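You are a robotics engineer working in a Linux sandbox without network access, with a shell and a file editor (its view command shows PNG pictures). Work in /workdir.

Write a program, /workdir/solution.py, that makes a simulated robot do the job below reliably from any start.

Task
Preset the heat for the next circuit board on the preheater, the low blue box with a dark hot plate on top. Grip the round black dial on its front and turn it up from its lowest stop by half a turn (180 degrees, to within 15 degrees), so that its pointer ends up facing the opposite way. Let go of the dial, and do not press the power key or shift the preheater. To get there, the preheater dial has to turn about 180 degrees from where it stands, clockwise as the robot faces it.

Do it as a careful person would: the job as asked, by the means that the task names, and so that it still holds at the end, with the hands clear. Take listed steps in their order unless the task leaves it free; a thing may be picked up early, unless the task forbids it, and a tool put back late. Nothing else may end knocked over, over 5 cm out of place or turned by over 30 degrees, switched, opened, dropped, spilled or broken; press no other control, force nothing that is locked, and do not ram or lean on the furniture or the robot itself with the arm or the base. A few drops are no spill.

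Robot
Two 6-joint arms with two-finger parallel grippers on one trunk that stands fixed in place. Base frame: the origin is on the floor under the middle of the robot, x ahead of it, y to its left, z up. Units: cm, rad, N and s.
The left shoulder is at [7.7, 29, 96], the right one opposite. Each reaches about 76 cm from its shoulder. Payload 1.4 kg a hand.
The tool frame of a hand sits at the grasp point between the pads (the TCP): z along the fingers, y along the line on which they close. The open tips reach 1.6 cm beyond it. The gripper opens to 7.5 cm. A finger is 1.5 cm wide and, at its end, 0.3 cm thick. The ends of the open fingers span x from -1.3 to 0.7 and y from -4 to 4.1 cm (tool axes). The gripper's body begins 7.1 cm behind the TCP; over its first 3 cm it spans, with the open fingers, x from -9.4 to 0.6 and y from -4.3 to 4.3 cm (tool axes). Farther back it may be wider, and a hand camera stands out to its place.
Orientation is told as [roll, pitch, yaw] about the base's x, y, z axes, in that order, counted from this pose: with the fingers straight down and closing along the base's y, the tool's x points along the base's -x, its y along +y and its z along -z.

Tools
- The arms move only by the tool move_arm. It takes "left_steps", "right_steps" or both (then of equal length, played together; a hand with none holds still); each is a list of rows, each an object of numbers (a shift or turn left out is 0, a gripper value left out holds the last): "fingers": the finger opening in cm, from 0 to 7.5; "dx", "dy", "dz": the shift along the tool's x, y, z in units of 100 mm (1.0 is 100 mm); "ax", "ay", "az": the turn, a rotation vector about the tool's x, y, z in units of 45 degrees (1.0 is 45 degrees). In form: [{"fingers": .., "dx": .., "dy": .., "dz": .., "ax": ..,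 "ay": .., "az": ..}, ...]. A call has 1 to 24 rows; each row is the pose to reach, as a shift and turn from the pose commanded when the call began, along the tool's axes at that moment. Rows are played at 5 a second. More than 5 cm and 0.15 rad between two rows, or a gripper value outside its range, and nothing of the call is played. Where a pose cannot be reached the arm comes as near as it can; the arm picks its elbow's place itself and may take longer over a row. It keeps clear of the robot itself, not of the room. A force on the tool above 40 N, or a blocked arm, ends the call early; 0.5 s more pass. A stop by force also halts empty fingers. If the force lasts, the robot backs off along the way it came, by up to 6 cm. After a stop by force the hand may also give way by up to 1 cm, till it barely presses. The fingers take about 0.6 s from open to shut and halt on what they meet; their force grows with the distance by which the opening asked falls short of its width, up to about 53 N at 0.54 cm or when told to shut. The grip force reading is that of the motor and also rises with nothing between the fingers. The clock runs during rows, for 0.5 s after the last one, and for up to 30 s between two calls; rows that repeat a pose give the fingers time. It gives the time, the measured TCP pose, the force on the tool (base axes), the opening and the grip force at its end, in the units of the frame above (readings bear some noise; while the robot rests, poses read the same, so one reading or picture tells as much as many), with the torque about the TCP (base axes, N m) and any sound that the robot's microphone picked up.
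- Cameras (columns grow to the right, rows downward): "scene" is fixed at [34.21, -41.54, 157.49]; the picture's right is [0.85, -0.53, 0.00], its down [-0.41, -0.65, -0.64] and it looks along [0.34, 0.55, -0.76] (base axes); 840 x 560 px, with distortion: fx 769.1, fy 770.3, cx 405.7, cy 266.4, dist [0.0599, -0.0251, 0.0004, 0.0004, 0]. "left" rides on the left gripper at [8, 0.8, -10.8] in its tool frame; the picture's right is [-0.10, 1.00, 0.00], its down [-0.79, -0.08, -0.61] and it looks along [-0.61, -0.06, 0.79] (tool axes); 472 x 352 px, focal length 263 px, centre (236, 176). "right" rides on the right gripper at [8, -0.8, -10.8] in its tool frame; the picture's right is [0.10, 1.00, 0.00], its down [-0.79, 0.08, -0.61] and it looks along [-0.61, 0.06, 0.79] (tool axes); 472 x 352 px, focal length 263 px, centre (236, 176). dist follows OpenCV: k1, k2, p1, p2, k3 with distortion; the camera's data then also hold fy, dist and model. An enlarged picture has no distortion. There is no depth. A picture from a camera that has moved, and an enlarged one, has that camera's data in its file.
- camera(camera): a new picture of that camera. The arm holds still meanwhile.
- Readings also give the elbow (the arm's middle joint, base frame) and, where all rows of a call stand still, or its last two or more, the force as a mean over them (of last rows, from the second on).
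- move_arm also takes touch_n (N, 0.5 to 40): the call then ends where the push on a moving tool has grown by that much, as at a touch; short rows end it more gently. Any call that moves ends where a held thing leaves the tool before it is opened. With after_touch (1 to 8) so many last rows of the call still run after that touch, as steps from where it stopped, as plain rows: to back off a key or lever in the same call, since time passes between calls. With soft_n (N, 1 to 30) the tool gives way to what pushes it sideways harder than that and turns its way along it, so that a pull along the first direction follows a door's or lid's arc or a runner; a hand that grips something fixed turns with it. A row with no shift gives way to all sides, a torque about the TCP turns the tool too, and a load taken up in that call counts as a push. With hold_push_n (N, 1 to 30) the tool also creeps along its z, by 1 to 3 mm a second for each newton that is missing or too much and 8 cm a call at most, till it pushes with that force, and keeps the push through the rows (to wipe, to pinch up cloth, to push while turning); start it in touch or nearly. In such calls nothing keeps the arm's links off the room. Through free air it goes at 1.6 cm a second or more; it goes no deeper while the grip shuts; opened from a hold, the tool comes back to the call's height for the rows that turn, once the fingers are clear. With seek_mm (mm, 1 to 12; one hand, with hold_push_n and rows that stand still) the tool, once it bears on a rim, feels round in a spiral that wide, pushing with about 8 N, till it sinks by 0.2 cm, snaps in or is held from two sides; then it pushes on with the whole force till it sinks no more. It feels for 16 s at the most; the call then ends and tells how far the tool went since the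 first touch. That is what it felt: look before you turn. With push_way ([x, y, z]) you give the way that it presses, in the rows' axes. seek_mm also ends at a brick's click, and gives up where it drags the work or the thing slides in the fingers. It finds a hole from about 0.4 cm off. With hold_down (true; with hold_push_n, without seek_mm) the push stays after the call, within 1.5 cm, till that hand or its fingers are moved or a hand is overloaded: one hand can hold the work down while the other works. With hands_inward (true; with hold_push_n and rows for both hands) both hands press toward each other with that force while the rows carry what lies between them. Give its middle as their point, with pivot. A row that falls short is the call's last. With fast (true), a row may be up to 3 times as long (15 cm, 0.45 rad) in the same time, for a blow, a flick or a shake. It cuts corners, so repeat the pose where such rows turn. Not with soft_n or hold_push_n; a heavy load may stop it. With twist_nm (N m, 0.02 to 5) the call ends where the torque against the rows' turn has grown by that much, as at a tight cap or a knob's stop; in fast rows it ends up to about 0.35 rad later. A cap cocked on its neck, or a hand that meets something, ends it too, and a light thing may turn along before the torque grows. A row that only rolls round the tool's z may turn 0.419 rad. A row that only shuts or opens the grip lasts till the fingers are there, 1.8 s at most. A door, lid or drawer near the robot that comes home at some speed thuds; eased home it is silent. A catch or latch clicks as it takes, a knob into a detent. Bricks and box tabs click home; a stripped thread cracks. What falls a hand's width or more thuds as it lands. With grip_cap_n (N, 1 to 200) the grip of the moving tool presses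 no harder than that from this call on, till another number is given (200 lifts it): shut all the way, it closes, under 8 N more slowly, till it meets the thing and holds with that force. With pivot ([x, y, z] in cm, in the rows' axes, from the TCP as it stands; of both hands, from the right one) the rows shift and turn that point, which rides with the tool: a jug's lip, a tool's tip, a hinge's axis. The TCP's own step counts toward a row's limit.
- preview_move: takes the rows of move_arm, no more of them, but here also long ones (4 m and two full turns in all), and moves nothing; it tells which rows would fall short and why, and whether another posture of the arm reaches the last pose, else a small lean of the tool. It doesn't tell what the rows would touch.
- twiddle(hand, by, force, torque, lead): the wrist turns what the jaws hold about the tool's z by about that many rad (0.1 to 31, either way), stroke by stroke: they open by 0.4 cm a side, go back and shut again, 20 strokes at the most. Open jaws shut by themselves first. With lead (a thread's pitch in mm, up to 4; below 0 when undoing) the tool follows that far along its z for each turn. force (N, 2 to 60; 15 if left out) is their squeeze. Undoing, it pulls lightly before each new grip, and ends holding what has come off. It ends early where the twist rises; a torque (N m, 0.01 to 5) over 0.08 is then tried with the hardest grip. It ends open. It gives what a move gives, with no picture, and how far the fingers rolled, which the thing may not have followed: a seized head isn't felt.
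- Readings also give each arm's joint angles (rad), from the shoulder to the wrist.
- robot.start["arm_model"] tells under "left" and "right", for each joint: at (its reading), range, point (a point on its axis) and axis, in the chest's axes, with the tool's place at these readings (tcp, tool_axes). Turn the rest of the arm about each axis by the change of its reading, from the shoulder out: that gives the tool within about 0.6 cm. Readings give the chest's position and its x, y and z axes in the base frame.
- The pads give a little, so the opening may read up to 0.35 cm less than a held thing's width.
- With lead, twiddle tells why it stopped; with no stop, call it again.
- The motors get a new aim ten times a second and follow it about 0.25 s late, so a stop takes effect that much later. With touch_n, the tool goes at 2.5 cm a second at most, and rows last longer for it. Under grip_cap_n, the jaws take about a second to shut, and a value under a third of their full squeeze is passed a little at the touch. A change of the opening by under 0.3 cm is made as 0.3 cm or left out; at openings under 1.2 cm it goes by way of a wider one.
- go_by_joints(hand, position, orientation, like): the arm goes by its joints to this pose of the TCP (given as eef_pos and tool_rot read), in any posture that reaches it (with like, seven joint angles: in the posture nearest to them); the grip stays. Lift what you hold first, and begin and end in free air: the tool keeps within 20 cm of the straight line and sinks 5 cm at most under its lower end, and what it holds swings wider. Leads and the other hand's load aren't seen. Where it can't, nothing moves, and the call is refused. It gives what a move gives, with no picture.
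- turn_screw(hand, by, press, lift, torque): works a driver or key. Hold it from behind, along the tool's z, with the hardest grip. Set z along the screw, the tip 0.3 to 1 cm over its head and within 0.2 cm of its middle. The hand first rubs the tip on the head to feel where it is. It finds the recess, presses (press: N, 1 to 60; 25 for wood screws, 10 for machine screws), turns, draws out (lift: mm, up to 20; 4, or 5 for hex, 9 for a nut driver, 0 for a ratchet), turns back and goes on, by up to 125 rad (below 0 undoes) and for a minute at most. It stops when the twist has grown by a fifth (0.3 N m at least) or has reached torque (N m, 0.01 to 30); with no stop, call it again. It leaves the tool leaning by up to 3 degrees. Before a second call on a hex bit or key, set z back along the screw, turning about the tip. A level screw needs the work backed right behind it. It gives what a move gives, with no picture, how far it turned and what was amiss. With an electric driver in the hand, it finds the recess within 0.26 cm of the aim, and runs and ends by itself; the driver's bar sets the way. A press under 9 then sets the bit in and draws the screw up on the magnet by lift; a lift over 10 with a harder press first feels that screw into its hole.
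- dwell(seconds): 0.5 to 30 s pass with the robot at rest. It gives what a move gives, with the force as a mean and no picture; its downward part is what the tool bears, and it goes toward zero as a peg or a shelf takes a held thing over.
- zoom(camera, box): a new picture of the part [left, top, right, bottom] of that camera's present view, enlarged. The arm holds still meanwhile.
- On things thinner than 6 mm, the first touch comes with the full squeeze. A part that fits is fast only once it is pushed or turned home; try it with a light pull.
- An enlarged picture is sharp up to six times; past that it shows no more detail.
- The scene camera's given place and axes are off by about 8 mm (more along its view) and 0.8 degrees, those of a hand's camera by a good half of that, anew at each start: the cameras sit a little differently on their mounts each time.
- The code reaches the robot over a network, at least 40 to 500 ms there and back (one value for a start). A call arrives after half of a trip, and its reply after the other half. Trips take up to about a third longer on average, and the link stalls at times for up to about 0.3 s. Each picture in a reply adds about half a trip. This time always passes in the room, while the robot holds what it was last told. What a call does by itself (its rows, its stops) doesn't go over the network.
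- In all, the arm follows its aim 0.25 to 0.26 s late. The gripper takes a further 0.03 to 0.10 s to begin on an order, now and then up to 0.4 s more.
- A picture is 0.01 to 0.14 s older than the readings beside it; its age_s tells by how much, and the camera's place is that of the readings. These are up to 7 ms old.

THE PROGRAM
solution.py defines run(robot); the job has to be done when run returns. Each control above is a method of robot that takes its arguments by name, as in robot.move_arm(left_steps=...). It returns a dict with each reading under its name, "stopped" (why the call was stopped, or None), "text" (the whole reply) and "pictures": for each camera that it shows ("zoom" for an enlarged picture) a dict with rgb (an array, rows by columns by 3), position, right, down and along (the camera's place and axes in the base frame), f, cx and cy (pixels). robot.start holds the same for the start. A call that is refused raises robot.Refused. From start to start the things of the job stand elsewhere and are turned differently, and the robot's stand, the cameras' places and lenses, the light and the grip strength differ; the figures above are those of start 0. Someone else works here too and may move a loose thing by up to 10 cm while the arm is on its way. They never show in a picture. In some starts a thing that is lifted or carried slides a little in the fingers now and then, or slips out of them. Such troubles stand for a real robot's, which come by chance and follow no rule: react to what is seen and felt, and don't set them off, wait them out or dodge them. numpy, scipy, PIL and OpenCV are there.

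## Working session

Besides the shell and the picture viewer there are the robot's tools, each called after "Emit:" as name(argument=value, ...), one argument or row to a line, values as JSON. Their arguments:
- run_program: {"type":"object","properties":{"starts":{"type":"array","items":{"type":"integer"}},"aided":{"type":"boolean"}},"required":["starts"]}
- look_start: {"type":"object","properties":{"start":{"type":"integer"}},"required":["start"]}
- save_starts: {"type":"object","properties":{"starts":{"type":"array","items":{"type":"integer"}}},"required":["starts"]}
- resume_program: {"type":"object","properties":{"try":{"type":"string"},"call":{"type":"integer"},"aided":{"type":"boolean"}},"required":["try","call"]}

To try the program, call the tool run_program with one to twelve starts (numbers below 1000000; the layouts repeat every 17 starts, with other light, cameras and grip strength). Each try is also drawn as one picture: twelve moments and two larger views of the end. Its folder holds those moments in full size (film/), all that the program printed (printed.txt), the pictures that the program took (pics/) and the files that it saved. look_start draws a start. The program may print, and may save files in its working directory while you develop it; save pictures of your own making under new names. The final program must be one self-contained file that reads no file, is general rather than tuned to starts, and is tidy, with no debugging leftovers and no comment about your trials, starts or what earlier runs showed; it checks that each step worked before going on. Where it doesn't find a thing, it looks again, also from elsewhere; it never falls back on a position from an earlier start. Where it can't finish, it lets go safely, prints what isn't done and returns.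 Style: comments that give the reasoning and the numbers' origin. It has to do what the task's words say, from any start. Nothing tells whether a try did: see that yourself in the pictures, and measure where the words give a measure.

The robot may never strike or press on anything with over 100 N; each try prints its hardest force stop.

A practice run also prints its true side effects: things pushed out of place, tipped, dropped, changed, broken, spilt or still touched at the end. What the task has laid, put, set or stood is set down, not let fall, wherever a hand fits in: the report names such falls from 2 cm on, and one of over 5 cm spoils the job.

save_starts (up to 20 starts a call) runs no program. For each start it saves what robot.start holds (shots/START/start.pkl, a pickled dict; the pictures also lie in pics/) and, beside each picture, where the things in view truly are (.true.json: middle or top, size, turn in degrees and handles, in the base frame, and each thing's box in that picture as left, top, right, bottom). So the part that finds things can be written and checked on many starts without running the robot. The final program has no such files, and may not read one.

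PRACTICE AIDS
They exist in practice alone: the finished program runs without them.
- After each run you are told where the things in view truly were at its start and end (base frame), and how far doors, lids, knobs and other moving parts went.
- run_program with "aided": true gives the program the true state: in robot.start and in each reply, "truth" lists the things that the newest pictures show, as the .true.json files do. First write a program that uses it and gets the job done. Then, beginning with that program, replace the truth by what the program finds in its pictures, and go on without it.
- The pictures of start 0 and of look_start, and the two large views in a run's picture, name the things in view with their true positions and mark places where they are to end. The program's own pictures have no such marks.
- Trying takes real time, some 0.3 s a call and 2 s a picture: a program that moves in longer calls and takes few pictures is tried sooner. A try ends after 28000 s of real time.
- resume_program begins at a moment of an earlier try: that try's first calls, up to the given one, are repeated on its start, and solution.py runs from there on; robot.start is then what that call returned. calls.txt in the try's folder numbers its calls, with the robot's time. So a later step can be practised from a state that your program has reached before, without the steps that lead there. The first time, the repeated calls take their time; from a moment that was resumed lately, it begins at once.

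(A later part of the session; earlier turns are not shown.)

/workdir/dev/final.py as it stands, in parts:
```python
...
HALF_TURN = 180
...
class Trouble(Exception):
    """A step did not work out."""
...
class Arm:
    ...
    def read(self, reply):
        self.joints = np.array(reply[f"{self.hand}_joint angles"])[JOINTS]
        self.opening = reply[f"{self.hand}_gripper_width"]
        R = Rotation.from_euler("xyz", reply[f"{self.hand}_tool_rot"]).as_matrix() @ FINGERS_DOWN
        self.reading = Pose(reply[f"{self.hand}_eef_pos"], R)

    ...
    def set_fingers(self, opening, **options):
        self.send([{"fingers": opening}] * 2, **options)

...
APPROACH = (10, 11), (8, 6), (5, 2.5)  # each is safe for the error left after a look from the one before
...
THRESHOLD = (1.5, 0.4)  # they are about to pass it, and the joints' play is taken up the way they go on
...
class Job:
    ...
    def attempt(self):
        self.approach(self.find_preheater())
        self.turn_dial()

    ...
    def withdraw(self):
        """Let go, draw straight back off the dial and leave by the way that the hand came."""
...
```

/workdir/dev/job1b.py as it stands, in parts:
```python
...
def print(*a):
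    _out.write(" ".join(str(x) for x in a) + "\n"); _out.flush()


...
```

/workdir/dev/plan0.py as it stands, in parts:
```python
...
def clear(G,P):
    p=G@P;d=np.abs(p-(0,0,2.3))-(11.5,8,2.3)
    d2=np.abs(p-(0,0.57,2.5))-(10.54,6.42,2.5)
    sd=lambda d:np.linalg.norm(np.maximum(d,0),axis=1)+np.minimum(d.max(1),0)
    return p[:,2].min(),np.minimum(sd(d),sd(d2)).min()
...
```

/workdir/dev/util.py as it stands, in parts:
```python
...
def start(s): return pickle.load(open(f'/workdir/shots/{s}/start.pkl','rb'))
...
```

```bash
cd /workdir/dev && sed -n 1,380p final.py
```

```text
"""Turn the preheater's dial up by half a turn.

The dial's axis lies level and only 2.4 cm above the bench, so the hand cannot sit on that axis and
roll its wrist. It comes down at a slant instead, pinches the dial from both sides and swings round
the dial's axis, stroke by stroke. The arm's readings are off by more than the room there is beside
the dial, so the hand's camera measures fingers and preheater against each other at every step, and
the pointer, not the arm, tells how far the dial has come.

Lengths are in cm. Lean, roll and pointer are in degrees, all other angles in rad.
"""
import cv2
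import numpy as np
from scipy.spatial.transform import Rotation

HALF_TURN = 180
CLOSE_ENOUGH = 5  # a third of the 15 degrees allowed; the rest is left for the error of measuring


class Trouble(Exception):
    """A step did not work out."""


# ------------------------------------------------------------------------------------ geometry

X, Y, Z = np.eye(3)


def turn(vector):
    return Rotation.from_rotvec(vector).as_matrix()


def turn_vector(matrix):
    return Rotation.from_matrix(matrix).as_rotvec()


def level(R):
    """R with its heading kept and its tilt taken out."""
    return turn(np.arctan2(R[1, 0], R[0, 0]) * Z)


def grid(x, y, z):
    return np.stack(np.meshgrid(x, y, z), -1).reshape(-1, 3).astype(float)


class Pose:
    """A frame at p with the axes R; pose @ thing carries points or a pose out of that frame."""

    def __init__(self, p, R):
        self.p, self.R = np.asarray(p, float), np.asarray(R, float)

    def __matmul__(self, other):
        if isinstance(other, Pose):
            return Pose(self.R @ other.p + self.p, self.R @ other.R)
        return np.asarray(other) @ self.R.T + self.p

    def inverse(self):
        return Pose(-self.p @ self.R, self.R.T)

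    def nudged(self, shift, spin=(0, 0, 0), about=(0, 0, 0)):
        """Shifted, and spun round its own point `about`, both along the outer axes."""
        centre, R = self @ about, turn(spin)
        return Pose(centre + R @ (self.p - centre) + shift, R @ self.R)


IDENTITY = Pose(np.zeros(3), np.eye(3))


# ------------------------------------------------------------------------------------ shapes

# The preheater (23 x 16 x 5 cm) in its own frame: the origin is on the bench under its middle, x goes
# to the right as one faces the front, y to the back, z up. The sizes are triangulated from pictures.
FRONT, TOP, PLATE_TOP = -8.04, 4.6, 5.0
PANEL = (-11.27, 11.27), (0.84, 4.25)  # the grey front: x, z
DISPLAY = (-4.255, 1.67), (1.72, 3.34)  # x, z
LABEL = (-3.515, 3.515), (-7.46, -6.46)  # the yellow warning on the top: x, y
PLATE = (-10.54, 10.54), (-5.85, 6.99)  # x, y
KEY, KEY_RADIUS = np.array([9.0, -8.1, 2.655]), 0.747
DIAL = np.array([4.6, -8.0, 2.4])  # where the dial's axis leaves the front
DIAL_FACE = DIAL - 1.63 * Y
SKIRT_RADIUS, FACE_RADIUS = 1.15, 0.863
LABEL_MIDDLE = np.array([0, np.mean(LABEL[1]), TOP])

# A finger in the tool's frame, y counted from its inner face. The tip is the robot's stated one, the
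# rest is triangulated from pictures. FLARE and RIDGE are the outlines that the hand's camera sees.
FLARE = (0.7, 0, 1.6), (-0.45, 0, 1.6), (-1.25, 0, 0.69), (-2.1, 0.03, -0.27), (-3.27, 0.12, -1.62)
RIDGE = (0.7, 0.28, 1.45), (0.7, 0.52, 0.3), (0.7, 0.72, -0.85), (0.72, 0.93, -1.6), (0.72, 1.53, -3.1)
HEEL = (0.7, 0, -4.3), (0.7, 2.1, -4.3), (-9.4, 0, -4.3), (-9.4, 2.1, -4.3), (-6.2, 0.2, -3.2)

# How the colour changes outward across an edge, as weights of red, green and blue.
BRIGHTER, LESS_RED, MORE_BLUE, LESS_YELLOW = (1 / 3, 1 / 3, 1 / 3), (-1, 0, 0), (0, 0, 1), (-1, 0, 1)


def spoke(angle):
    """The direction on the front that lies this far clockwise from straight up."""
    return np.multiply.outer(np.sin(angle), X) + np.multiply.outer(np.cos(angle), Z)


def line(a, b, outward, change, n):
    """n samples of a straight edge, each a point, tangent, outward direction and colour change."""
    a, way = np.array(a, float), np.subtract(b, a)
    return [(a + t * way, way / np.linalg.norm(way), outward, change) for t in (np.arange(n) + 0.5) / n]


def ring(centre, radius, n):
    """n samples of a dark circle that lies parallel to the front."""
    return [(centre + radius * d, np.cross(Y, d), d, BRIGHTER) for d in spoke(np.arange(n) * 2 * np.pi / n)]


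def box_edges(view, box):
    """The edges of the preheater that face this camera."""
    eye = box.inverse() @ view.pose.p
    distance = np.linalg.norm(eye - DIAL)
    facing_front, facing_top = (FRONT - eye[1]) / distance, (eye[2] - PLATE_TOP) / distance
    edges = []
    if facing_front > 0.15:
        (left, right), (low, high) = DISPLAY
        for z, x, sign in ((low, left, -1), (high, right, 1)):
            edges += line((left, FRONT, z), (right, FRONT, z), sign * Z, BRIGHTER, 14)
            edges += line((x, FRONT, low), (x, FRONT, high), sign * X, BRIGHTER, 8)
        (left, right), (low, high) = PANEL
        for z, sign in ((low, -1), (high, 1)):
            edges += line((left, FRONT, z), (right, FRONT, z), sign * Z, LESS_RED, 36)
        edges += line((right, FRONT, low), (right, FRONT, high), X, LESS_RED, 10) + ring(KEY, KEY_RADIUS, 16)

        # The dial shows as the outline of its skirt (0.15 cm thick) and face, and hides what is behind.
        dial = ring(DIAL - 0.04 * Y, SKIRT_RADIUS, 32) + ring(DIAL - 0.15 * Y, SKIRT_RADIUS, 32)
        dial += ring(DIAL_FACE, FACE_RADIUS, 32)
        outline = cv2.convexHull(view.project(box @ [edge[0] for edge in dial]).astype(np.float32))

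        def pixels_inside(edge):
            return cv2.pointPolygonTest(outline, tuple(view.project(box @ edge[0])), True)

        edges = [e for e in edges if pixels_inside(e) < -2] + [e for e in dial if pixels_inside(e) < 0.05]

    (left, right), (near, far) = PLATE
    if facing_top > 0.04:  # from lower down it merges with the panel's upper edge
        edges += line((left, near, TOP), (right, near, TOP), -Y, MORE_BLUE, 20)
    if facing_top > 0.2 or not edges:
        edges += line((left, far, PLATE_TOP), (right, far, PLATE_TOP), Y, MORE_BLUE, 20)
        for x, sign in ((left, -1), (right, 1)):
            z = TOP if sign * eye[0] > right else PLATE_TOP  # a side in view is dark down to its foot
            edges += line((x, near, z), (x, far, z), sign * X, MORE_BLUE, 14)
        (left, right), (near, far) = LABEL
        for y, x, sign in ((near, left, -1), (far, right, 1)):
            edges += line((left, y, TOP), (right, y, TOP), sign * Y, LESS_YELLOW, 10)
            edges += line((x, near, TOP), (x, far, TOP), sign * X, LESS_YELLOW, 3)
    return Edges(edges)


def colour_spots():
    """Points on and round the preheater, with the way they face and their rough brightness and blueness."""
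    span = np.linspace
    patches = [
        (grid(span(-3, 3, 8), LABEL_MIDDLE[1], TOP), Z, 0.6, -1.0),  # yellow label
        (grid(np.r_[span(-10.5, -4.5, 6), span(4.5, 10.5, 6)], (-7.3, -6.5), TOP), Z, 0.35, 0.45),  # blue top
        (grid((-11.1, 11.1), span(-5, 7, 6), TOP), Z, 0.35, 0.45),
        (grid(-11.5, span(-7, 7, 6), (1.5, 3.5)), -X, 0.2, 0.45),  # blue sides
        (grid(11.5, span(-7, 7, 6), (1.5, 3.5)), X, 0.2, 0.45),
        (grid(span(-9.8, 9.8, 8), span(-5, 6.3, 5), PLATE_TOP), Z, 0.25, 0),  # plate
        (grid(np.r_[span(-10.5, -5.2, 5), 2.4, 6.8, 7.5, 10.5], FRONT, (1.2, 2.4, 3.8)), -Y, 0.6, 0),  # panel
        (grid(span(-3.9, 1.2, 6), FRONT, (2.0, 2.9)), -Y, 0.0, 0),  # display
        (grid((4.2, 5.0), (-8.3, -9.5), (2.0, 2.8)), -Y, 0.15, 0),  # dial
        (grid((-12.7, 12.7), span(-8, 8, 6), TOP), Z, 0.9, 0),  # the bench, seen past the top
        (grid(span(-11, 11, 8), 9.2, TOP), Z, 0.9, 0),
    ]
    spots = [(point, *looks) for points, *looks in patches for point in points]
    return [np.array(column) for column in zip(*spots)]


SPOTS, SPOT_FACING, SPOT_BRIGHTNESS, SPOT_BLUENESS = colour_spots()


def finger(points, side, opening):
    return (np.array(points) + opening / 2 * Y) * (1, side, 1)


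def finger_edges(opening):
    edges = []
    for side in (-1, 1):
        for outline, outward in ((FLARE, -side * Y), (RIDGE, side * Y)):
            points = finger(outline, side, opening)
                edges += line(a, b, outward, BRIGHTER, 5)
        edges += line(*finger(((0.7, 0.05, 1.6), (0.7, 0.2, 1.6)), side, opening), Z, BRIGHTER, 4)
    return Edges(edges)


def hand_parts(opening):
    """The corners of the two fingers and of the gripper's body."""
    half = max(opening / 2 + 2.3, 4.3)
    fingers = [finger(FLARE + RIDGE + HEEL, side, opening) for side in (-1, 1)]
    return fingers + [grid((-9.4, 0.7), (-half, half), (-4.3, -10.1))]


# ------------------------------------------------------------------------------------ seeing

SCENE_TILT, HAND_TILT = 0.015, 0.06  # the cameras' axes are off by about 0.8 and by 2 to 6 degrees


class View:
    """A picture with its camera."""

    def __init__(self, picture):
        self.rgb = picture["rgb"].astype(np.float32)
        self.pose = Pose(picture["position"], np.transpose([picture[k] for k in ("right", "down", "along")]))
        self.f = np.array([picture["f"], picture.get("fy", picture["f"])])
        self.centre = np.array([picture["cx"], picture["cy"]]) - 0.5  # arrays count from a pixel's middle
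        self.k = picture.get("dist", (0, 0))[:2]  # the other terms come to well under a pixel
        self.free = np.ones(self.rgb.shape[:2], np.float32)
        self.light = cv2.GaussianBlur(self.rgb.mean(2), (0, 0), 6) + 15  # contrast is judged against this

    def stretch(self, xy):
        r2 = np.minimum((xy ** 2).sum(-1, keepdims=True), 2.0)
        return 1 + self.k[0] * r2 + self.k[1] * r2 ** 2

    def project(self, points):
        d = (points - self.pose.p) @ self.pose.R
        xy = d[..., :2] / np.maximum(d[..., 2:], 1.0)
        return xy * self.stretch(xy) * self.f + self.centre

    def ray(self, pixel):
        xy = (pixel - self.centre) / self.f
        return self.pose.R @ np.append(xy / self.stretch(xy), 1.0)

    def hide(self, parts, margin):
        """Leave out the pixels that these convex parts cover."""
        for part in parts:
            hull = cv2.convexHull(np.clip(self.project(part), -3000, 3000).astype(np.int32))
            cv2.fillConvexPoly(self.free, hull, 0)
            cv2.polylines(self.free, [hull], True, 0, 2 * margin + 1)


def sample(image, pixels):
    """The image's values between its pixels, 0 outside it."""
    flat = pixels.reshape(-1, 2).astype(np.float32)
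    rows = np.resize(flat, (len(flat) // 1000 + 1, 1000, 2))  # remap takes no very long rows
    values = cv2.remap(image, rows, None, cv2.INTER_LINEAR).reshape(len(rows) * 1000, -1)
    return values[:len(flat)].reshape(pixels.shape[:-1] + image.shape[2:])


class Edges:
    """Edge samples of a rigid thing, and the means to lay them on a picture."""

    def __init__(self, edges):
        self.points, self.tangents, self.outward, self.change = (np.array(column) for column in zip(*edges))

    def in_picture(self, view, pose):
        at, ahead, out = (view.project(pose @ (self.points + 0.05 * d)) for d in (0, self.tangents, self.outward))
        normal = (ahead - at)[:, ::-1] * (1, -1)
        normal *= np.sign((normal * (out - at)).sum(1, keepdims=True))
        return at[:, None], (normal / (np.linalg.norm(normal, axis=1, keepdims=True) + 1e-9))[:, None]

    def contrast(self, view, image, at, across):
        step = np.einsum("nmc,nc->nm", sample(image, at + across) - sample(image, at - across), self.change)
        return step / (sample(view.light, at) + 1e-3) * (sample(view.free, at) > 0.99)

    def slide(self, view, pose, reach, ranges):
        """Try all shifts up to `reach` pixels at these shares of the range; the pose with most contrast."""
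        image = cv2.GaussianBlur(view.rgb, (0, 0), 1.2)
        steps = np.arange(-reach, reach + 1, 1.5)
        shifts = grid(steps, steps, 0)[:, :2]
        sight = pose @ self.points.mean(0) - view.pose.p
        best, best_score = pose, -np.inf
        for share in ranges:
            trial = pose.nudged(sight * (share - 1))
            at, normal = self.in_picture(view, trial)
            # Clipped, so that many fair edges count for more than a few strong ones.
            score = np.clip(self.contrast(view, image, at + shifts, 1.5 * normal), -0.15, 0.3).sum(0)
            if score.max() > best_score:
                shift = shifts[score.argmax()] / view.f * share * (sight @ view.pose.R[:, 2])
                best, best_score = trial.nudged(view.pose.R[:, :2] @ shift), score.max()
        return best

    def find(self, view, image, pose, reach):
        """For each sample the strongest near edge along its normal, that normal, and a weight of 0 to 1."""
        at, normal = self.in_picture(view, pose)
        offsets = np.arange(-reach, reach + 0.1, 0.25)
        contrast = self.contrast(view, image, at + offsets[:, None] * normal, 0.75 * normal)
        inner = contrast[:, 1:-1]
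        peak = inner * (inner >= np.maximum(contrast[:, :-2], contrast[:, 2:]))
        pick = (np.minimum(peak, 0.5) * np.exp(-(offsets[1:-1] / reach) ** 2)).argmax(1)
        each = np.arange(len(pick))
        a, b, c = (contrast[each, pick + i] for i in range(3))
        offset = offsets[pick + 1] + 0.125 * np.clip((a - c) / np.minimum(a - 2 * b + c, -1e-6), -1, 1)
        weight = np.clip((peak[each, pick] - 0.03) / 0.1, 0, 1)  # a step of 3 % may be mere grain
        return at[:, 0] + offset[:, None] * normal[:, 0], normal[:, 0], weight

    def fit(self, view, pose, prior, spread):
        """Refine the pose by robust least squares, held lightly to `prior` (spread: cm, rad).

        Gives the pose, which samples lie on an edge to within a pixel, and which are in sight.
        """
        image = cv2.GaussianBlur(view.rgb, (0, 0), 0.7)
        about = self.points.mean(0)
        firmness = np.repeat(1 / np.array(spread), 3)

        def miss(trial):
            return ((view.project(trial @ self.points) - found) * normal).sum(1)

        for reach in (6, 4, 3, 2, 2):
            found, normal, weight = self.find(view, image, pose, reach)
            for _ in range(3):
                error = miss(pose)
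                slope = np.transpose([miss(pose.nudged(d[:3], d[3:], about)) - error for d in 1e-4 * np.eye(6)])
                trust = np.sqrt(weight) / (1 + (3 * error / reach) ** 2)
                off = np.r_[pose @ about - prior @ about, turn_vector(pose.R @ prior.R.T)]
                system = np.vstack([slope / 1e-4 * trust[:, None], np.diag(firmness)])
                step = np.linalg.lstsq(system, -np.r_[error * trust, off * firmness], rcond=None)[0]
                pose = pose.nudged(step[:3], step[3:], about)
        seen = sample(view.free, view.project(pose @ self.points)) > 0.99
        return pose, seen & (np.abs(miss(pose)) < 0.8) & (weight > 0.3), seen


def match_box(view, guess, reach=20):
    """The preheater's pose near a guess, or None unless its edges bear it out."""
    # The long edges make up about half of all and fit at any sideways shift, so more than these have to fit.
    best, best_share = None, 0.65
    for ranges in ((0.98, 1, 1.02), (0.9, 0.93, 0.96), (1.04, 1.07, 1.1)):
        rough = box_edges(view, guess).slide(view, guess, reach, ranges)
        edges = box_edges(view, rough)
        box, good, seen = edges.fit(view, rough, guess, (2, 0.04))
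        crosswise = np.abs(edges.tangents[:, 0]) < 0.8
        share = good.sum() / max(seen.sum(), 100)
        if share > best_share and (good & crosswise).sum() >= 0.4 * (seen & crosswise).sum():
            best, best_share = box, share
        if best_share > 0.85:
            break
    return best


def likeness(view, colours, labels, turns):
    """For many poses (label's middle, axes): how the picture's colours correlate with the preheater's."""
    points = labels[:, None] + (SPOTS - LABEL_MIDDLE) @ turns.transpose(0, 2, 1)
    sight = view.pose.p - points
    facing = (sight * (SPOT_FACING @ turns.transpose(0, 2, 1))).sum(-1) / np.linalg.norm(sight, axis=-1)
    brightness, blueness, free = np.moveaxis(sample(colours, view.project(points)), -1, 0)
    weight = np.clip(3 * facing, 0, 1)
    in_sight = (weight * free).sum(1) / (weight.sum(1) + 1e-6)
    weight = weight * free / ((weight * free).sum(1, keepdims=True) + 1e-6)
    score = 0
    for seen, wanted in ((brightness, SPOT_BRIGHTNESS), (blueness, SPOT_BLUENESS)):
        a, b = seen - (weight * seen).sum(1, keepdims=True), wanted - (weight @ wanted)[:, None]
        ab, aa, bb = ((weight * product).sum(1) for product in (a * b, a * a, b * b))
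        score = score + 0.5 * ab / np.sqrt((aa + 1e-3) * (bb + 1e-3))
    return score * np.minimum(1, in_sight / 0.6)


def narrow_down(view, colours, label, R, tilt):
    """The pose of greatest likeness near a rough one, by drawing ever closer round the best draws."""
    random = np.random.default_rng(0)
    # Shift, share of the range and turn, each spread over about half a step of the coarse search.
    mean, spread = np.zeros(7), np.diag(np.square([0.4, 0.4, 0.4, 0.04, tilt, tilt, 0.07]))
    for _ in range(12):
        d = random.multivariate_normal(mean, spread, 200)
        labels, turns = label + d[:, :3] + np.outer(d[:, 3], label - view.pose.p), turn(d[:, 4:]) @ R
        cost = 0.005 * (d[:, 4:6] ** 2).sum(1) / tilt ** 2 - likeness(view, colours, labels, turns)
        best = np.argsort(cost)[:25]
        mean, spread = d[best].mean(0), 0.4 * spread + np.cov(d[best].T)
    return Pose(labels[best[0]] - turns[best[0]] @ LABEL_MIDDLE, turns[best[0]])


def search_box(view, tilt):
    """Find the preheater anywhere in a picture whose camera may be tilted by `tilt`; None if it isn't there.

    Each yellow patch near blue may be the label. Round it, all headings and ranges are tried for
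    their colours; the best is narrowed down and then has to pass the test of its edges.
    """
    rgb = cv2.GaussianBlur(view.rgb, (0, 0), 0.8)
    grey = rgb.mean(2)
    white = rgb[grey >= np.percentile(grey, 75)].mean(0) + 1  # the pale bench gives the colour cast
    r, g, b = np.moveaxis(rgb / white, -1, 0)
    blueness = (b - r) / (b + r + 0.15)
    colours = np.dstack([np.minimum((r + g + b) / 3, 1) ** 0.7, np.clip(blueness, -0.6, 0.3), view.free])
    yellow = ((np.minimum(r, g) - b) / (r + b + 0.15) > 0.17) & (g > 0.65 * r) & (view.free > 0)
    count, marks = cv2.connectedComponents(cv2.dilate(yellow.astype(np.uint8), np.ones((5, 5))))
    blue_nearby = cv2.blur((blueness > 0.08).astype(np.float32), (15, 15))
    patches = [np.argwhere(yellow & (marks == i)) for i in range(1, count)]
    patches = sorted((p for p in patches if len(p) >= 4), key=lambda p: -blue_nearby[tuple(p.T)].sum())

    # Ranges 6 % apart; a partly hidden label has its middle off to one side.
```

```bash
cd /workdir/dev && sed -n 381,900p final.py
```

```text
    depth, heading, aside = grid(np.geomspace(12, 160, 45), np.radians(np.arange(0, 360, 8)), (-2, 0, 2)).T
    for patch in patches[:6]:
        labels = view.pose.p + np.outer(depth, view.ray(patch.mean(0)[::-1]))
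        on_bench = (labels[:, 2] > 60) & (labels[:, 2] < 112)  # at any height that a work top may have
        turns = turn(np.outer(heading, Z))[on_bench]
        labels = labels[on_bench] + aside[on_bench, None] * turns[:, :, 0]
        score = likeness(view, colours, labels, turns) if on_bench.any() else np.zeros(1)
        for _ in range(2):
            i = score.argmax()
            if score[i] < 0.25:  # the right pose reaches 0.4 to 0.8
                break
            box = match_box(view, narrow_down(view, colours, labels[i], turns[i], tilt), 9)
            if box is not None:
                return box
            score[turns[:, :, 0] @ turns[i, :, 0] > 0.7] = 0  # next, a heading at least 45 degrees off
    return None


def pointer_angle(view, box):
    """Where the white bar on the dial's face points, clockwise from straight up."""
    grey = cv2.GaussianBlur(view.rgb.mean(2), (0, 0), 2.5)  # a quarter of the bar's width, so its middle is brightest

    def brightness(offsets):
        return sample(grey, view.project(box @ (DIAL_FACE + offsets)))

    # The face's middle is known to within 0.2 cm, and the bar runs from 0.2 to 0.8 cm out, where glints on
    # the flutes may join it. So look for a ray that is dark at 0.1 cm and bright all along from 0.3 to 0.62.
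    radii, angles = np.linspace(0.3, 0.62, 17)[:, None, None], np.radians(np.arange(0, 360, 3))
    middles = grid(np.linspace(-0.2, 0.2, 11), 0, np.linspace(-0.2, 0.2, 11))
    rays = brightness(middles[:, None, None] + radii * spoke(angles)).min(1)
    rise = rays - brightness(middles[:, None] + 0.1 * spoke(angles))
    i, j = np.unravel_index(rise.argmax(), rise.shape)
    white, black = rays[i, j], np.median(rays)
    # The bar's centre line gives the angle more finely.
    across = np.linspace(-0.2, 0.2, 41)
    strip = brightness(middles[i] + radii * spoke(angles[j]) + across[:, None] * spoke(angles[j] + np.pi / 2))
    bar = np.maximum(strip - (white + black) / 2, 0)
    slope = np.polyfit(radii.ravel(), bar @ across / (bar.sum(1) + 1e-6), 1)[0]
    if white < 1.5 * black or bar[:, [0, -1]].any(1).mean() > 0.3 or abs(slope) > 0.3:  # no narrow, bright bar
        raise Trouble("the dial's pointer cannot be made out")
    return np.degrees(angles[j] + np.arctan(slope))


# ------------------------------------------------------------------------------------ moving

FINGERS_DOWN = np.diag([-1.0, 1.0, -1.0])  # the tool's axes at zero roll, pitch and yaw
JOINTS = [0, 1, 3, 4, 5, 6]  # the third of the seven angles belongs to no joint
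ELBOW, STRAIGHT = 2, 0.24  # the forearm is cranked: by the arm's model, it reaches farthest at this angle
SLACK = np.array([4, 15, 10, 9, 6, 7]) * 1e-3  # how far friction keeps each joint behind its aim, measured
WIDE_OPEN = 7.5


def eased(rows):
    """Shares of a way, a row each, slow at both ends: the soft joints overshoot an abrupt stop.

    The longest row is 1.6 times the mean one.
    """
    return (1 - np.cos(np.linspace(0, np.pi, int(rows) + 2)[1:])) / 2


class Arm:
    """One arm with its camera. Its poses are those of the fingers as that camera sees them."""

    def __init__(self, robot, hand):
        self.robot, self.hand, self.side = robot, hand, 1 if hand == "left" else -1
        model = robot.start["arm_model"][hand]
        chest = Pose(robot.start["chest position"], np.transpose(robot.start["chest axes"]))
        self.home, self.limits = np.array(model["at"])[JOINTS], np.array(model["range"])[JOINTS]
        self.points = chest @ np.array(model["point"])[JOINTS]
        axes = np.array(model["axis"])[JOINTS] @ chest.R.T
        self.axes = axes / np.linalg.norm(axes, axis=1, keepdims=True)
        self.tool = Pose(chest @ model["tcp"], turn(turn_vector(chest.R @ np.transpose(model["tool_axes"]))))
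        self.mount, self.mount_share, self.backdrop = IDENTITY, 0, 0
        self.read(robot.start)
        self.aim = self.joints

    def read(self, reply):
        self.joints = np.array(reply[f"{self.hand}_joint angles"])[JOINTS]
        self.opening = reply[f"{self.hand}_gripper_width"]
        R = Rotation.from_euler("xyz", reply[f"{self.hand}_tool_rot"]).as_matrix() @ FINGERS_DOWN
        self.reading = Pose(reply[f"{self.hand}_eef_pos"], R)

    @property
    def pose(self):
        return self.reading @ self.mount

    def forward(self, joints):
        """The tool's pose and its change with each joint; a rad of turn counts as 20 cm, the hand's length."""
        link, points, axes = IDENTITY, [], []
        for point, axis, R in zip(self.points, self.axes, turn(self.axes * (joints - self.home)[:, None])):
            points.append(link @ point)
            axes.append(link.R @ axis)
            link = link @ Pose(point - R @ point, R)
        tool = link @ self.tool
        return tool, np.vstack([np.cross(axes, tool.p - points).T, 20 * np.transpose(axes)])

    def solve(self, pose, joints, margin=0.03):
        """Joint angles for a pose, `margin` inside their limits, or None."""
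        goal = pose @ self.mount.inverse()
        low, high = self.limits[:, 0] + margin, self.limits[:, 1] - margin
        low[ELBOW] = STRAIGHT + margin
        for _ in range(40):
            tool, slope = self.forward(joints)
            miss = np.r_[goal.p - tool.p, 20 * turn_vector(goal.R @ tool.R.T)]
            if np.linalg.norm(miss) < 0.005:
                return joints
            step = slope.T @ np.linalg.solve(slope @ slope.T + 0.1 * np.eye(6), miss)
            joints = np.clip(joints + step / max(1, np.abs(step).max() / 0.35), low, high)
        return None

    def send(self, rows, **options):
        reply = self.robot.move_arm(**{f"{self.hand}_steps": rows}, **options)
        self.read(reply)
        if reply["stopped"]:
            self.aim = self.joints
            raise Trouble(f"the {self.hand} arm was stopped ({reply['stopped']})")

    def set_fingers(self, opening, **options):
        self.send([{"fingers": opening}] * 2, **options)

    def reach(self, pose, joints):
        joints = self.solve(pose, joints)
        if joints is None:
            raise Trouble(f"the way is out of the {self.hand} arm's reach")
        return joints

    def play(self, path, holding=False):
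        """Go through these joint angles, a row each, aiming each joint ahead by its slack."""
        aims, last, lead = [], self.joints, self.aim - self.joints
        for joints in path:
            moving = np.abs(joints - last) > 0.0015  # more than the readings' rounding
            lead, last = np.where(moving, np.sign(joints - last) * SLACK, lead), np.where(moving, joints, last)
            aims.append(joints + lead)
        while aims:  # a call has 24 rows, and two of them let the arm come to rest before a picture
            origin, rows = self.forward(self.aim)[0].inverse(), []
            for aim in aims[:22]:
                step = origin @ self.forward(aim)[0]
                values = np.r_[step.p / 10, turn_vector(step.R) / (np.pi / 4)].tolist()
                rows.append(dict(zip(("dx", "dy", "dz", "ax", "ay", "az"), values)))
            self.send(rows + 2 * rows[-1:])
            self.aim, aims = aim, aims[22:]
        miss = self.forward(path[-1])[0].inverse() @ self.reading
        if np.linalg.norm(miss.p) > 2 or np.linalg.norm(turn_vector(miss.R)) > 0.1:  # twice the joints' give
            self.aim = self.joints
            raise Trouble(f"the {self.hand} arm fell short")
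        if not holding:  # in free air any lag beyond the slack is sag, which the next move makes up for
            self.aim = self.joints + np.clip(self.aim - self.joints, -1.2 * SLACK, 1.2 * SLACK)

    def follow(self, poses, holding=False):
        path = [self.joints]
        for pose in poses:
            path.append(self.reach(pose, path[-1]))
        self.play(path[1:], holding)

    def move(self, goal, pace):
        """Go straight to a pose, by a mean of `pace` cm or 0.06 rad a row (5 cm and 0.15 rad are allowed)."""
        start = self.pose
        shift, spin = goal.p - start.p, turn_vector(goal.R @ start.R.T)
        rows = max(np.linalg.norm(shift) / pace, np.linalg.norm(spin) / 0.06)
        self.follow([start.nudged(t * shift, t * spin) for t in eased(rows)])

    def swing(self, joints):
        """Go by the joints, which works even where a straight line would lead past one of their limits."""
        change = joints - self.joints
        self.play(self.joints + np.outer(eased(np.abs(change).sum() / 0.06), change))

    def hover(self, x, y, pitch, inward):
        """Hold the open hand 8 cm above the shoulders, y to its own side, pitched ahead and turned inward."""
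        R = turn(-self.side * inward * Z) @ turn(-pitch * Y) @ FINGERS_DOWN
        self.swing(self.reach(Pose((x, self.side * y, 104), R), self.joints))
        if self.opening < WIDE_OPEN - 0.3:
            self.set_fingers(WIDE_OPEN)

    def park(self):
        """Wait in front of the own shoulder, out of the other arm's way."""
        self.hover(30, 33, 0.35, 0)

    def look(self):
        picture = self.robot.camera(camera=self.hand)["pictures"][self.hand]
        if self.opening > WIDE_OPEN - 0.3:
            self.find_fingers(picture)
        view = View(picture)
        view.hide([self.pose @ part for part in hand_parts(self.opening)], 3 if self.mount_share else 12)
        return view

    def find_fingers(self, picture):
        """Learn how the camera sits, from the fingers' outline; it is off by some 6 mm and under a degree.

        The dark fingers stay put from picture to picture while all else moves, so the brightest of
        all pictures, pixel by pixel, shows them against a pale ground.
        """
        self.backdrop = np.maximum(self.backdrop, picture["rgb"])
        view, edges = View(dict(picture, rgb=self.backdrop)), finger_edges(self.opening)
        rough = edges.slide(view, self.reading, 24, (0.9, 0.925, 0.95, 0.975, 1, 1.025, 1.05, 1.075, 1.1))
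        pose, good, _ = edges.fit(view, rough, self.reading, (0.6, 0.012))
        if good.mean() > max(self.mount_share, 0.75):  # one finger and some chance edges would not pass
            self.mount, self.mount_share = self.reading.inverse() @ pose, good.mean()


# ------------------------------------------------------------------------------------ the grip

# The hand leans from the dial's axis and rolls round it (0: from above, clockwise counts up). At a lean
# of 41 degrees the fingers' flared edge is parallel to the front. For each lean, these are the rolls at
# which, by the outlines above, the fingers stay 3 mm and body and camera 7 mm off bench and preheater.
ROLLS = {41: (-50, 60), 38: (-50, 50), 44: (-45, 45), 47: (-40, 40)}
LONGEST_STROKE = 50  # so four strokes do, with some to spare for slack

# The grasp point lies this far before the front and off the axis: the pads then cover the outer 1.1 cm
# of the dial and keep 0.5 cm from the front.
GRIP_OUT, GRIP_UP = 1.95, 0.85
DIAL_WIDTH = 2.0
GAP = DIAL_WIDTH + 1.2  # thrice the arm's scatter on each side, yet 2 cm short of the power key

# Stations of the hand, as cm back from the grip and up.
APPROACH = (10, 11), (8, 6), (5, 2.5)  # each is safe for the error left after a look from the one before
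STAND_OFF = (2.4, 0.6)  # the fingers are a good centimetre clear of the dial's face
THRESHOLD = (1.5, 0.4)  # they are about to pass it, and the joints' play is taken up the way they go on

# Places to look from if the scene camera's view is blocked: x, y, pitch and turn inward of the hand.
# Pitched by 0.7 rad, the camera shows the bench past the fingertips rather than behind the fingers.
LOOKOUTS = (32, 22, 0.7, 0.45), (36, 8, 0.7, 0), (34, 30, 0.7, 0), (32, 14, 0.7, 0.8)


def grip_pose(lean, roll, back=0.0, lift=0.0):
    """The hand's pose in the preheater's frame; its camera is on the low side, facing the front."""
    lean, radial = np.radians(lean), spoke(np.radians(roll))
    z, x = np.cos(lean) * Y - np.sin(lean) * radial, -np.sin(lean) * Y - np.cos(lean) * radial
    return Pose(DIAL - (GRIP_OUT + back) * Y + GRIP_UP * radial + lift * Z, np.transpose([x, np.cross(z, x), z]))


# A bearing is the preheater in terms of an arm's readings: the dial's place and a rotation vector. The
# preheater stands level, so a tilt in that rotation is the hand's own error. It has to be heeded in
# turning the hand, but not in shifting it.

def bearing_of(box, hand):
    return np.r_[hand.p + level(box.R) @ (DIAL - box.inverse() @ hand.p), turn_vector(box.R)]


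def box_from(bearing, hand):
    """Where the preheater should appear to the camera of a hand at this pose."""
    R = turn(bearing[3:])
    return Pose(hand.p - R @ (DIAL + (hand.p - bearing[:3]) @ level(R)), R)


def place(bearing, pose):
    """The reading at which the hand has this pose in the preheater's frame."""
    R = turn(bearing[3:])
    return Pose(bearing[:3] + level(R) @ (pose.p - DIAL), R @ pose.R)


def choose_sweep(arms, bearing, failed):
    """The arm, the lean and the span of rolls that give long strokes with room all round."""
    options = []
    for arm in arms:
        for lean, (first, last) in ROLLS.items():
            rolls, bend, joints = np.arange(first, last + 1, 5), [], arm.home
            for roll in rolls:
                # The margin is the 6 degrees by which the readings may be off.
                found = [arm.solve(place(bearing, grip_pose(lean, roll, *at)), joints, 0.1) for at in ((), STAND_OFF)]
                reached = all(angles is not None for angles in found)
                bend.append(min(angles[ELBOW] for angles in found) - STRAIGHT if reached else 0)
                joints = found[0] if reached else joints
            for i, low in enumerate(rolls):
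                for j, high in enumerate(rolls):
                    # Bent by 0.4 rad, the elbow has a centimetre of reach to spare.
                    if 10 <= high - low <= LONGEST_STROKE and min(bend[i:j + 1]) > 0.4:
                        # In degrees of stroke: a steep roll brings a finger near the bench, a stretched
                        # elbow is less exact, and the arm on the dial's own side has more room.
                        merit = high - low - 0.6 * max(-low, high) - 16 / min(bend[i:j + 1]) - abs(lean - 41)
                        merit += 0.05 * arm.side * bearing[1]
                        merit -= 20 * sum(arm is other and abs((low + high) / 2 - roll) < 10 for other, roll in failed)
                        options.append((merit, arm, lean, low, high))
    for _, arm, lean, low, high in sorted(options, key=lambda option: -option[0]):
        way_in = [place(bearing, grip_pose(lean, (low + high) / 2, *at)) for at in APPROACH]
        if all(arm.solve(pose, arm.home, 0.06) is not None for pose in way_in):
            return arm, lean, low, high
    raise Trouble("the dial is out of reach")


# ------------------------------------------------------------------------------------ the job

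class Job:
    def __init__(self, robot):
        self.robot = robot
        self.arms = [Arm(robot, hand) for hand in ("left", "right")]
        self.arm, self.lean = None, None  # set while an arm is at the preheater
        self.rolls, self.bearings = None, None  # the sweep's ends and middle, and the bearing at each
        self.trail = []  # its joint angles at the stations on the way in
        self.failed = []  # the arms and middle rolls with which an attempt went wrong
        self.first_pointer, self.turned = None, 0.0
        self.squeeze = 10  # N: ample for a small knob, and the pads slide before they drag much on it

    def attempt(self):
        self.approach(self.find_preheater())
        self.turn_dial()

    def find_preheater(self):
        """Park both arms and give a rough bearing; the hands go looking if the scene camera finds nothing."""
        bearing = self.sight()
        for arm in self.arms:
            arm.park()
        for lookout in LOOKOUTS:
            for arm in self.arms:
                if bearing is None:
                    arm.hover(*lookout)
                    bearing = self.sight(arm)
                    arm.park()
        if bearing is None:
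            raise Trouble("the preheater is nowhere to be seen")
        return bearing

    def sight(self, arm=None):
        """A bearing from this arm's camera, else from the scene camera, or None."""
        box = search_box(arm.look(), HAND_TILT) if arm else None
        if box is not None:
            return np.r_[bearing_of(box, arm.pose)[:3], turn_vector(level(box.R))]
        box = search_box(View(self.robot.camera(camera="scene")["pictures"]["scene"]), SCENE_TILT)
        return None if box is None else np.r_[box @ DIAL, turn_vector(level(box.R))]

    def bearing(self, roll):
        """The readings' error swings round with the hand, so the bearing depends on the roll."""
        return np.array([np.interp(roll, self.rolls, column) for column in self.bearings.T])

    def goal(self, roll, station=()):
        return place(self.bearing(roll), grip_pose(self.lean, roll, *station))

    def visit(self, roll, station=(), pace=2.0, search=False):
        """Move to a station, look at the preheater from there and update the bearings."""
        arm, bearing = self.arm, self.bearing(roll)
        arm.move(self.goal(roll, station), pace)
        for _ in range(2):
            view = arm.look()
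            box = match_box(view, box_from(bearing, arm.pose)) or (search_box(view, HAND_TILT) if search else None)
            if box is not None:
                break
        else:
            raise Trouble("the preheater is not where it was")
        weights = 1 - np.abs(self.rolls - roll) / max(np.ptp(self.rolls), 1)
        self.bearings += np.outer(weights, bearing_of(box, arm.pose) - bearing)
        return view, box

    def approach(self, bearing):
        """Come down in steps with a look at each, then go over the sweep once without touching."""
        self.arm, self.lean, low, high = choose_sweep(self.arms, bearing, self.failed)
        roll = (low + high) / 2
        self.rolls, self.bearings = np.array([roll]), np.array([bearing])
        self.arm.look()
        for station in APPROACH:
            self.visit(roll, station, search=True)
            self.trail.append(self.arm.joints)
        if not self.arm.mount_share:
            raise Trouble("the fingers cannot be made out")

        # What is in reach has changed a little now that the readings' error is known.
        bearing = self.bearing(roll)
        _, self.lean, low, high = choose_sweep([self.arm], bearing, self.failed)
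        self.rolls, self.bearings = np.linspace(low, high, 3), np.tile(bearing, (3, 1))
        self.arm.set_fingers(GAP)
        for roll in self.rolls[1], high, low:
            view, box = self.visit(roll, STAND_OFF)
        self.read_dial(view, box)

    def read_dial(self, view, box):
        """Measure how far the dial has come, in a picture of its face enlarged four times."""
        size = np.array(view.rgb.shape[1::-1])
        corner = np.clip(view.project(box @ DIAL_FACE) - size / 8, 0, size * 3 / 4).astype(int)
        reply = self.robot.zoom(camera=self.arm.hand, box=np.r_[corner, corner + size // 4].tolist())
        pointer = pointer_angle(View(reply["pictures"]["zoom"]), box)
        if self.first_pointer is None:
            self.first_pointer = pointer
        self.turned = (pointer - self.first_pointer + 60) % 360 - 60  # the dial's whole travel is 240 degrees

    def turn_dial(self):
        low, _, high = self.rolls
        roll, place_at_first = low, self.bearings[0, :3].copy()
        for _ in range(30):  # the shortest sweep takes 18 strokes
            before, rest = self.turned, HALF_TURN - self.turned
            if abs(rest) <= CLOSE_ENOUGH:
                return
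            step = rest / np.ceil(abs(rest) / (high - low))  # even strokes leave no scrap for the last
            start = low if step > 0 else high
            if roll != start:
                self.visit(start, STAND_OFF)
            if np.linalg.norm(self.bearings[0, :3] - place_at_first) > 1.5:  # far more than the joints' play
                raise Trouble("the preheater has moved")
            roll = start + step
            self.stroke(start, roll)
            self.read_dial(*self.visit(roll, STAND_OFF, pace=0.8))
            if abs(step) > 9 and (self.turned - before) / step < 0.3:
                if self.squeeze >= 30:
                    raise Trouble("the dial does not follow the fingers")
                self.squeeze += 10
        raise Trouble("the dial does not come to its mark")

    def stroke(self, start, end):
        """From the stand-off: go round the dial, pinch it, roll from start to end and open again."""
        arm, wanted = self.arm, grip_pose(self.lean, start).p
        self.visit(start, THRESHOLD, pace=0.5)
        for allowed in (0.45, 0.55, 0.7):  # the pads overlap the dial by 0.8 cm at the least
            _, box = self.visit(start, pace=0.5)
            if np.linalg.norm(box.inverse() @ arm.pose.p - wanted) < allowed:
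                break
        else:
            raise Trouble("the fingers do not come to the dial")
        arm.set_fingers(0, grip_cap_n=self.squeeze)
        if abs(arm.opening - DIAL_WIDTH) > 0.5:  # the pads may give by 0.35 cm
            raise Trouble("the fingers have missed the dial")
        rolls = start + (end - start) * eased(abs(end - start) / 2.5)  # 20 degrees a second at most
        arm.follow([self.goal(roll) for roll in rolls], holding=True)
        arm.set_fingers(GAP)
        if arm.opening < GAP - 0.4:
            raise Trouble("the fingers do not open")

    def withdraw(self):
        """Let go, draw straight back off the dial and leave by the way that the hand came."""
        arm = self.arm
        if arm is None:
            return
        if arm.opening < GAP - 0.4:
            arm.set_fingers(GAP)
        bearing, (back, lift) = self.bearings.mean(0), STAND_OFF
        outward = level(turn(bearing[3:])) @ -Y
        lacking = GRIP_OUT + back - (arm.pose.p - bearing[:3]) @ outward
        if lacking > 1:
            arm.move(arm.pose.nudged(lacking * outward + lift * Z), pace=0.8)
        while self.trail:
            arm.swing(self.trail.pop())
        self.arm = None


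def run(robot):
    job = Job(robot)
    for _ in range(6):
        try:
            job.attempt()
            trouble = None
        except (Trouble, robot.Refused) as error:
            trouble = error
            if job.arm is not None:
                job.failed.append((job.arm, job.rolls.mean()))
        try:
            job.withdraw()
        except (Trouble, robot.Refused) as error:
            print(f"Not done: the dial is at {job.turned:.0f} degrees and the hand may not be clear, as {error}.")
            return
        if trouble is None:
            print(f"Done: the dial is turned up by {job.turned:.0f} degrees and the hands are clear.")
            return
        print(f"Let go, as {trouble}.")
    print(f"Not done: the dial was last seen turned by {job.turned:.0f} of {HALF_TURN} degrees.")
```

```bash
cd /workdir/dev && cp final.py final_018.py && python - <<'EOF'
s = open('final.py').read()
def rep(a, b):
    global s
    assert s.count(a) == 1, a
    s = s.replace(a, b)
rep("if score[i] < 0.25:  # the right pose reaches 0.4 to 0.8", "if score[i] < 0.25:  # so weak a correlation is not worth the closer test")
i = s.index("def run(robot):")
s = s[:i] + '''def run(robot):
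    job = Job(robot)
    for _ in range(6):  # each attempt looks afresh and goes on from where the pointer stands
        done = False
        try:
            job.attempt()
            done = True
        except (Trouble, robot.Refused) as error:
            print(f"Letting go, as {error}.")
            if job.arm is not None:
                job.failed.append((job.arm, job.rolls.mean()))
        try:
            job.withdraw()
        except (Trouble, robot.Refused) as error:
            print(f"Not done: the dial is turned by {job.turned:.0f} degrees; the hand may not be clear, as {error}.")
            return
        if done:
            print(f"Done: the dial is turned up by {job.turned:.0f} degrees and the hands are clear.")
            return
    print(f"Not done: the dial was last seen turned by {job.turned:.0f} of {HALF_TURN} degrees.")
'''
open('final.py', 'w').write(s)
EOF
awk 'length > 120 {print FILENAME": "FNR}' final.py; python -m pyflakes final.py 2>&1 | head
cat > inject.py <<'EOF'


# ---- dev only: pretend that the preheater was moved (the belief is shifted instead)
_run = run


def run(robot):
    rng = np.random.default_rng(int(abs(robot.start["left_eef_pos"][0] * 1000 + robot.start["right_eef_pos"][1] * 77777)))
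    mode = rng.integers(4)
    a = rng.uniform(0, 2 * np.pi)
    off = np.r_[10 * np.cos(a), 10 * np.sin(a), 0, 0, 0, rng.uniform(-0.2, 0.2)]
    print("inject mode", mode, np.round(off, 2))
    state = dict(n=0, done=False)
    _find, _visit, _stroke = Job.find_preheater, Job.visit, Job.stroke

    def find(self):
        b = _find(self)
        if mode <= 1 and not state["done"]:
            state["done"] = True
            return b + off
        return b

    def visit(self, roll, station=(), pace=2.0, search=False):
        if mode == 2 and station == APPROACH[1] and not state["done"]:
            state["done"] = True
            self.bearings = self.bearings + off
        r = _visit(self, roll, station, pace, search)
        if search:
            print("station", station, np.round(self.bearings[0], 2))
        return r

    def stroke(self, start, end):
        state["n"] += 1
        if mode == 3 and state["n"] == 3:
            self.visit(start, THRESHOLD, pace=0.5)
            self.visit(start, pace=0.5)
            self.arm.set_fingers(0, grip_cap_n=self.squeeze)
            raise Trouble("a fault was injected while gripping")
        return _stroke(self, start, end)

    Job.find_preheater, Job.visit, Job.stroke = find, visit, stroke
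    _run(robot)
EOF
cat final.py inject.py > ../solution.py && cd .. && python -c "import solution" && rm -rf __pycache__ && echo ok
```

```text
python3.13: No module named pyflakes
ok
```

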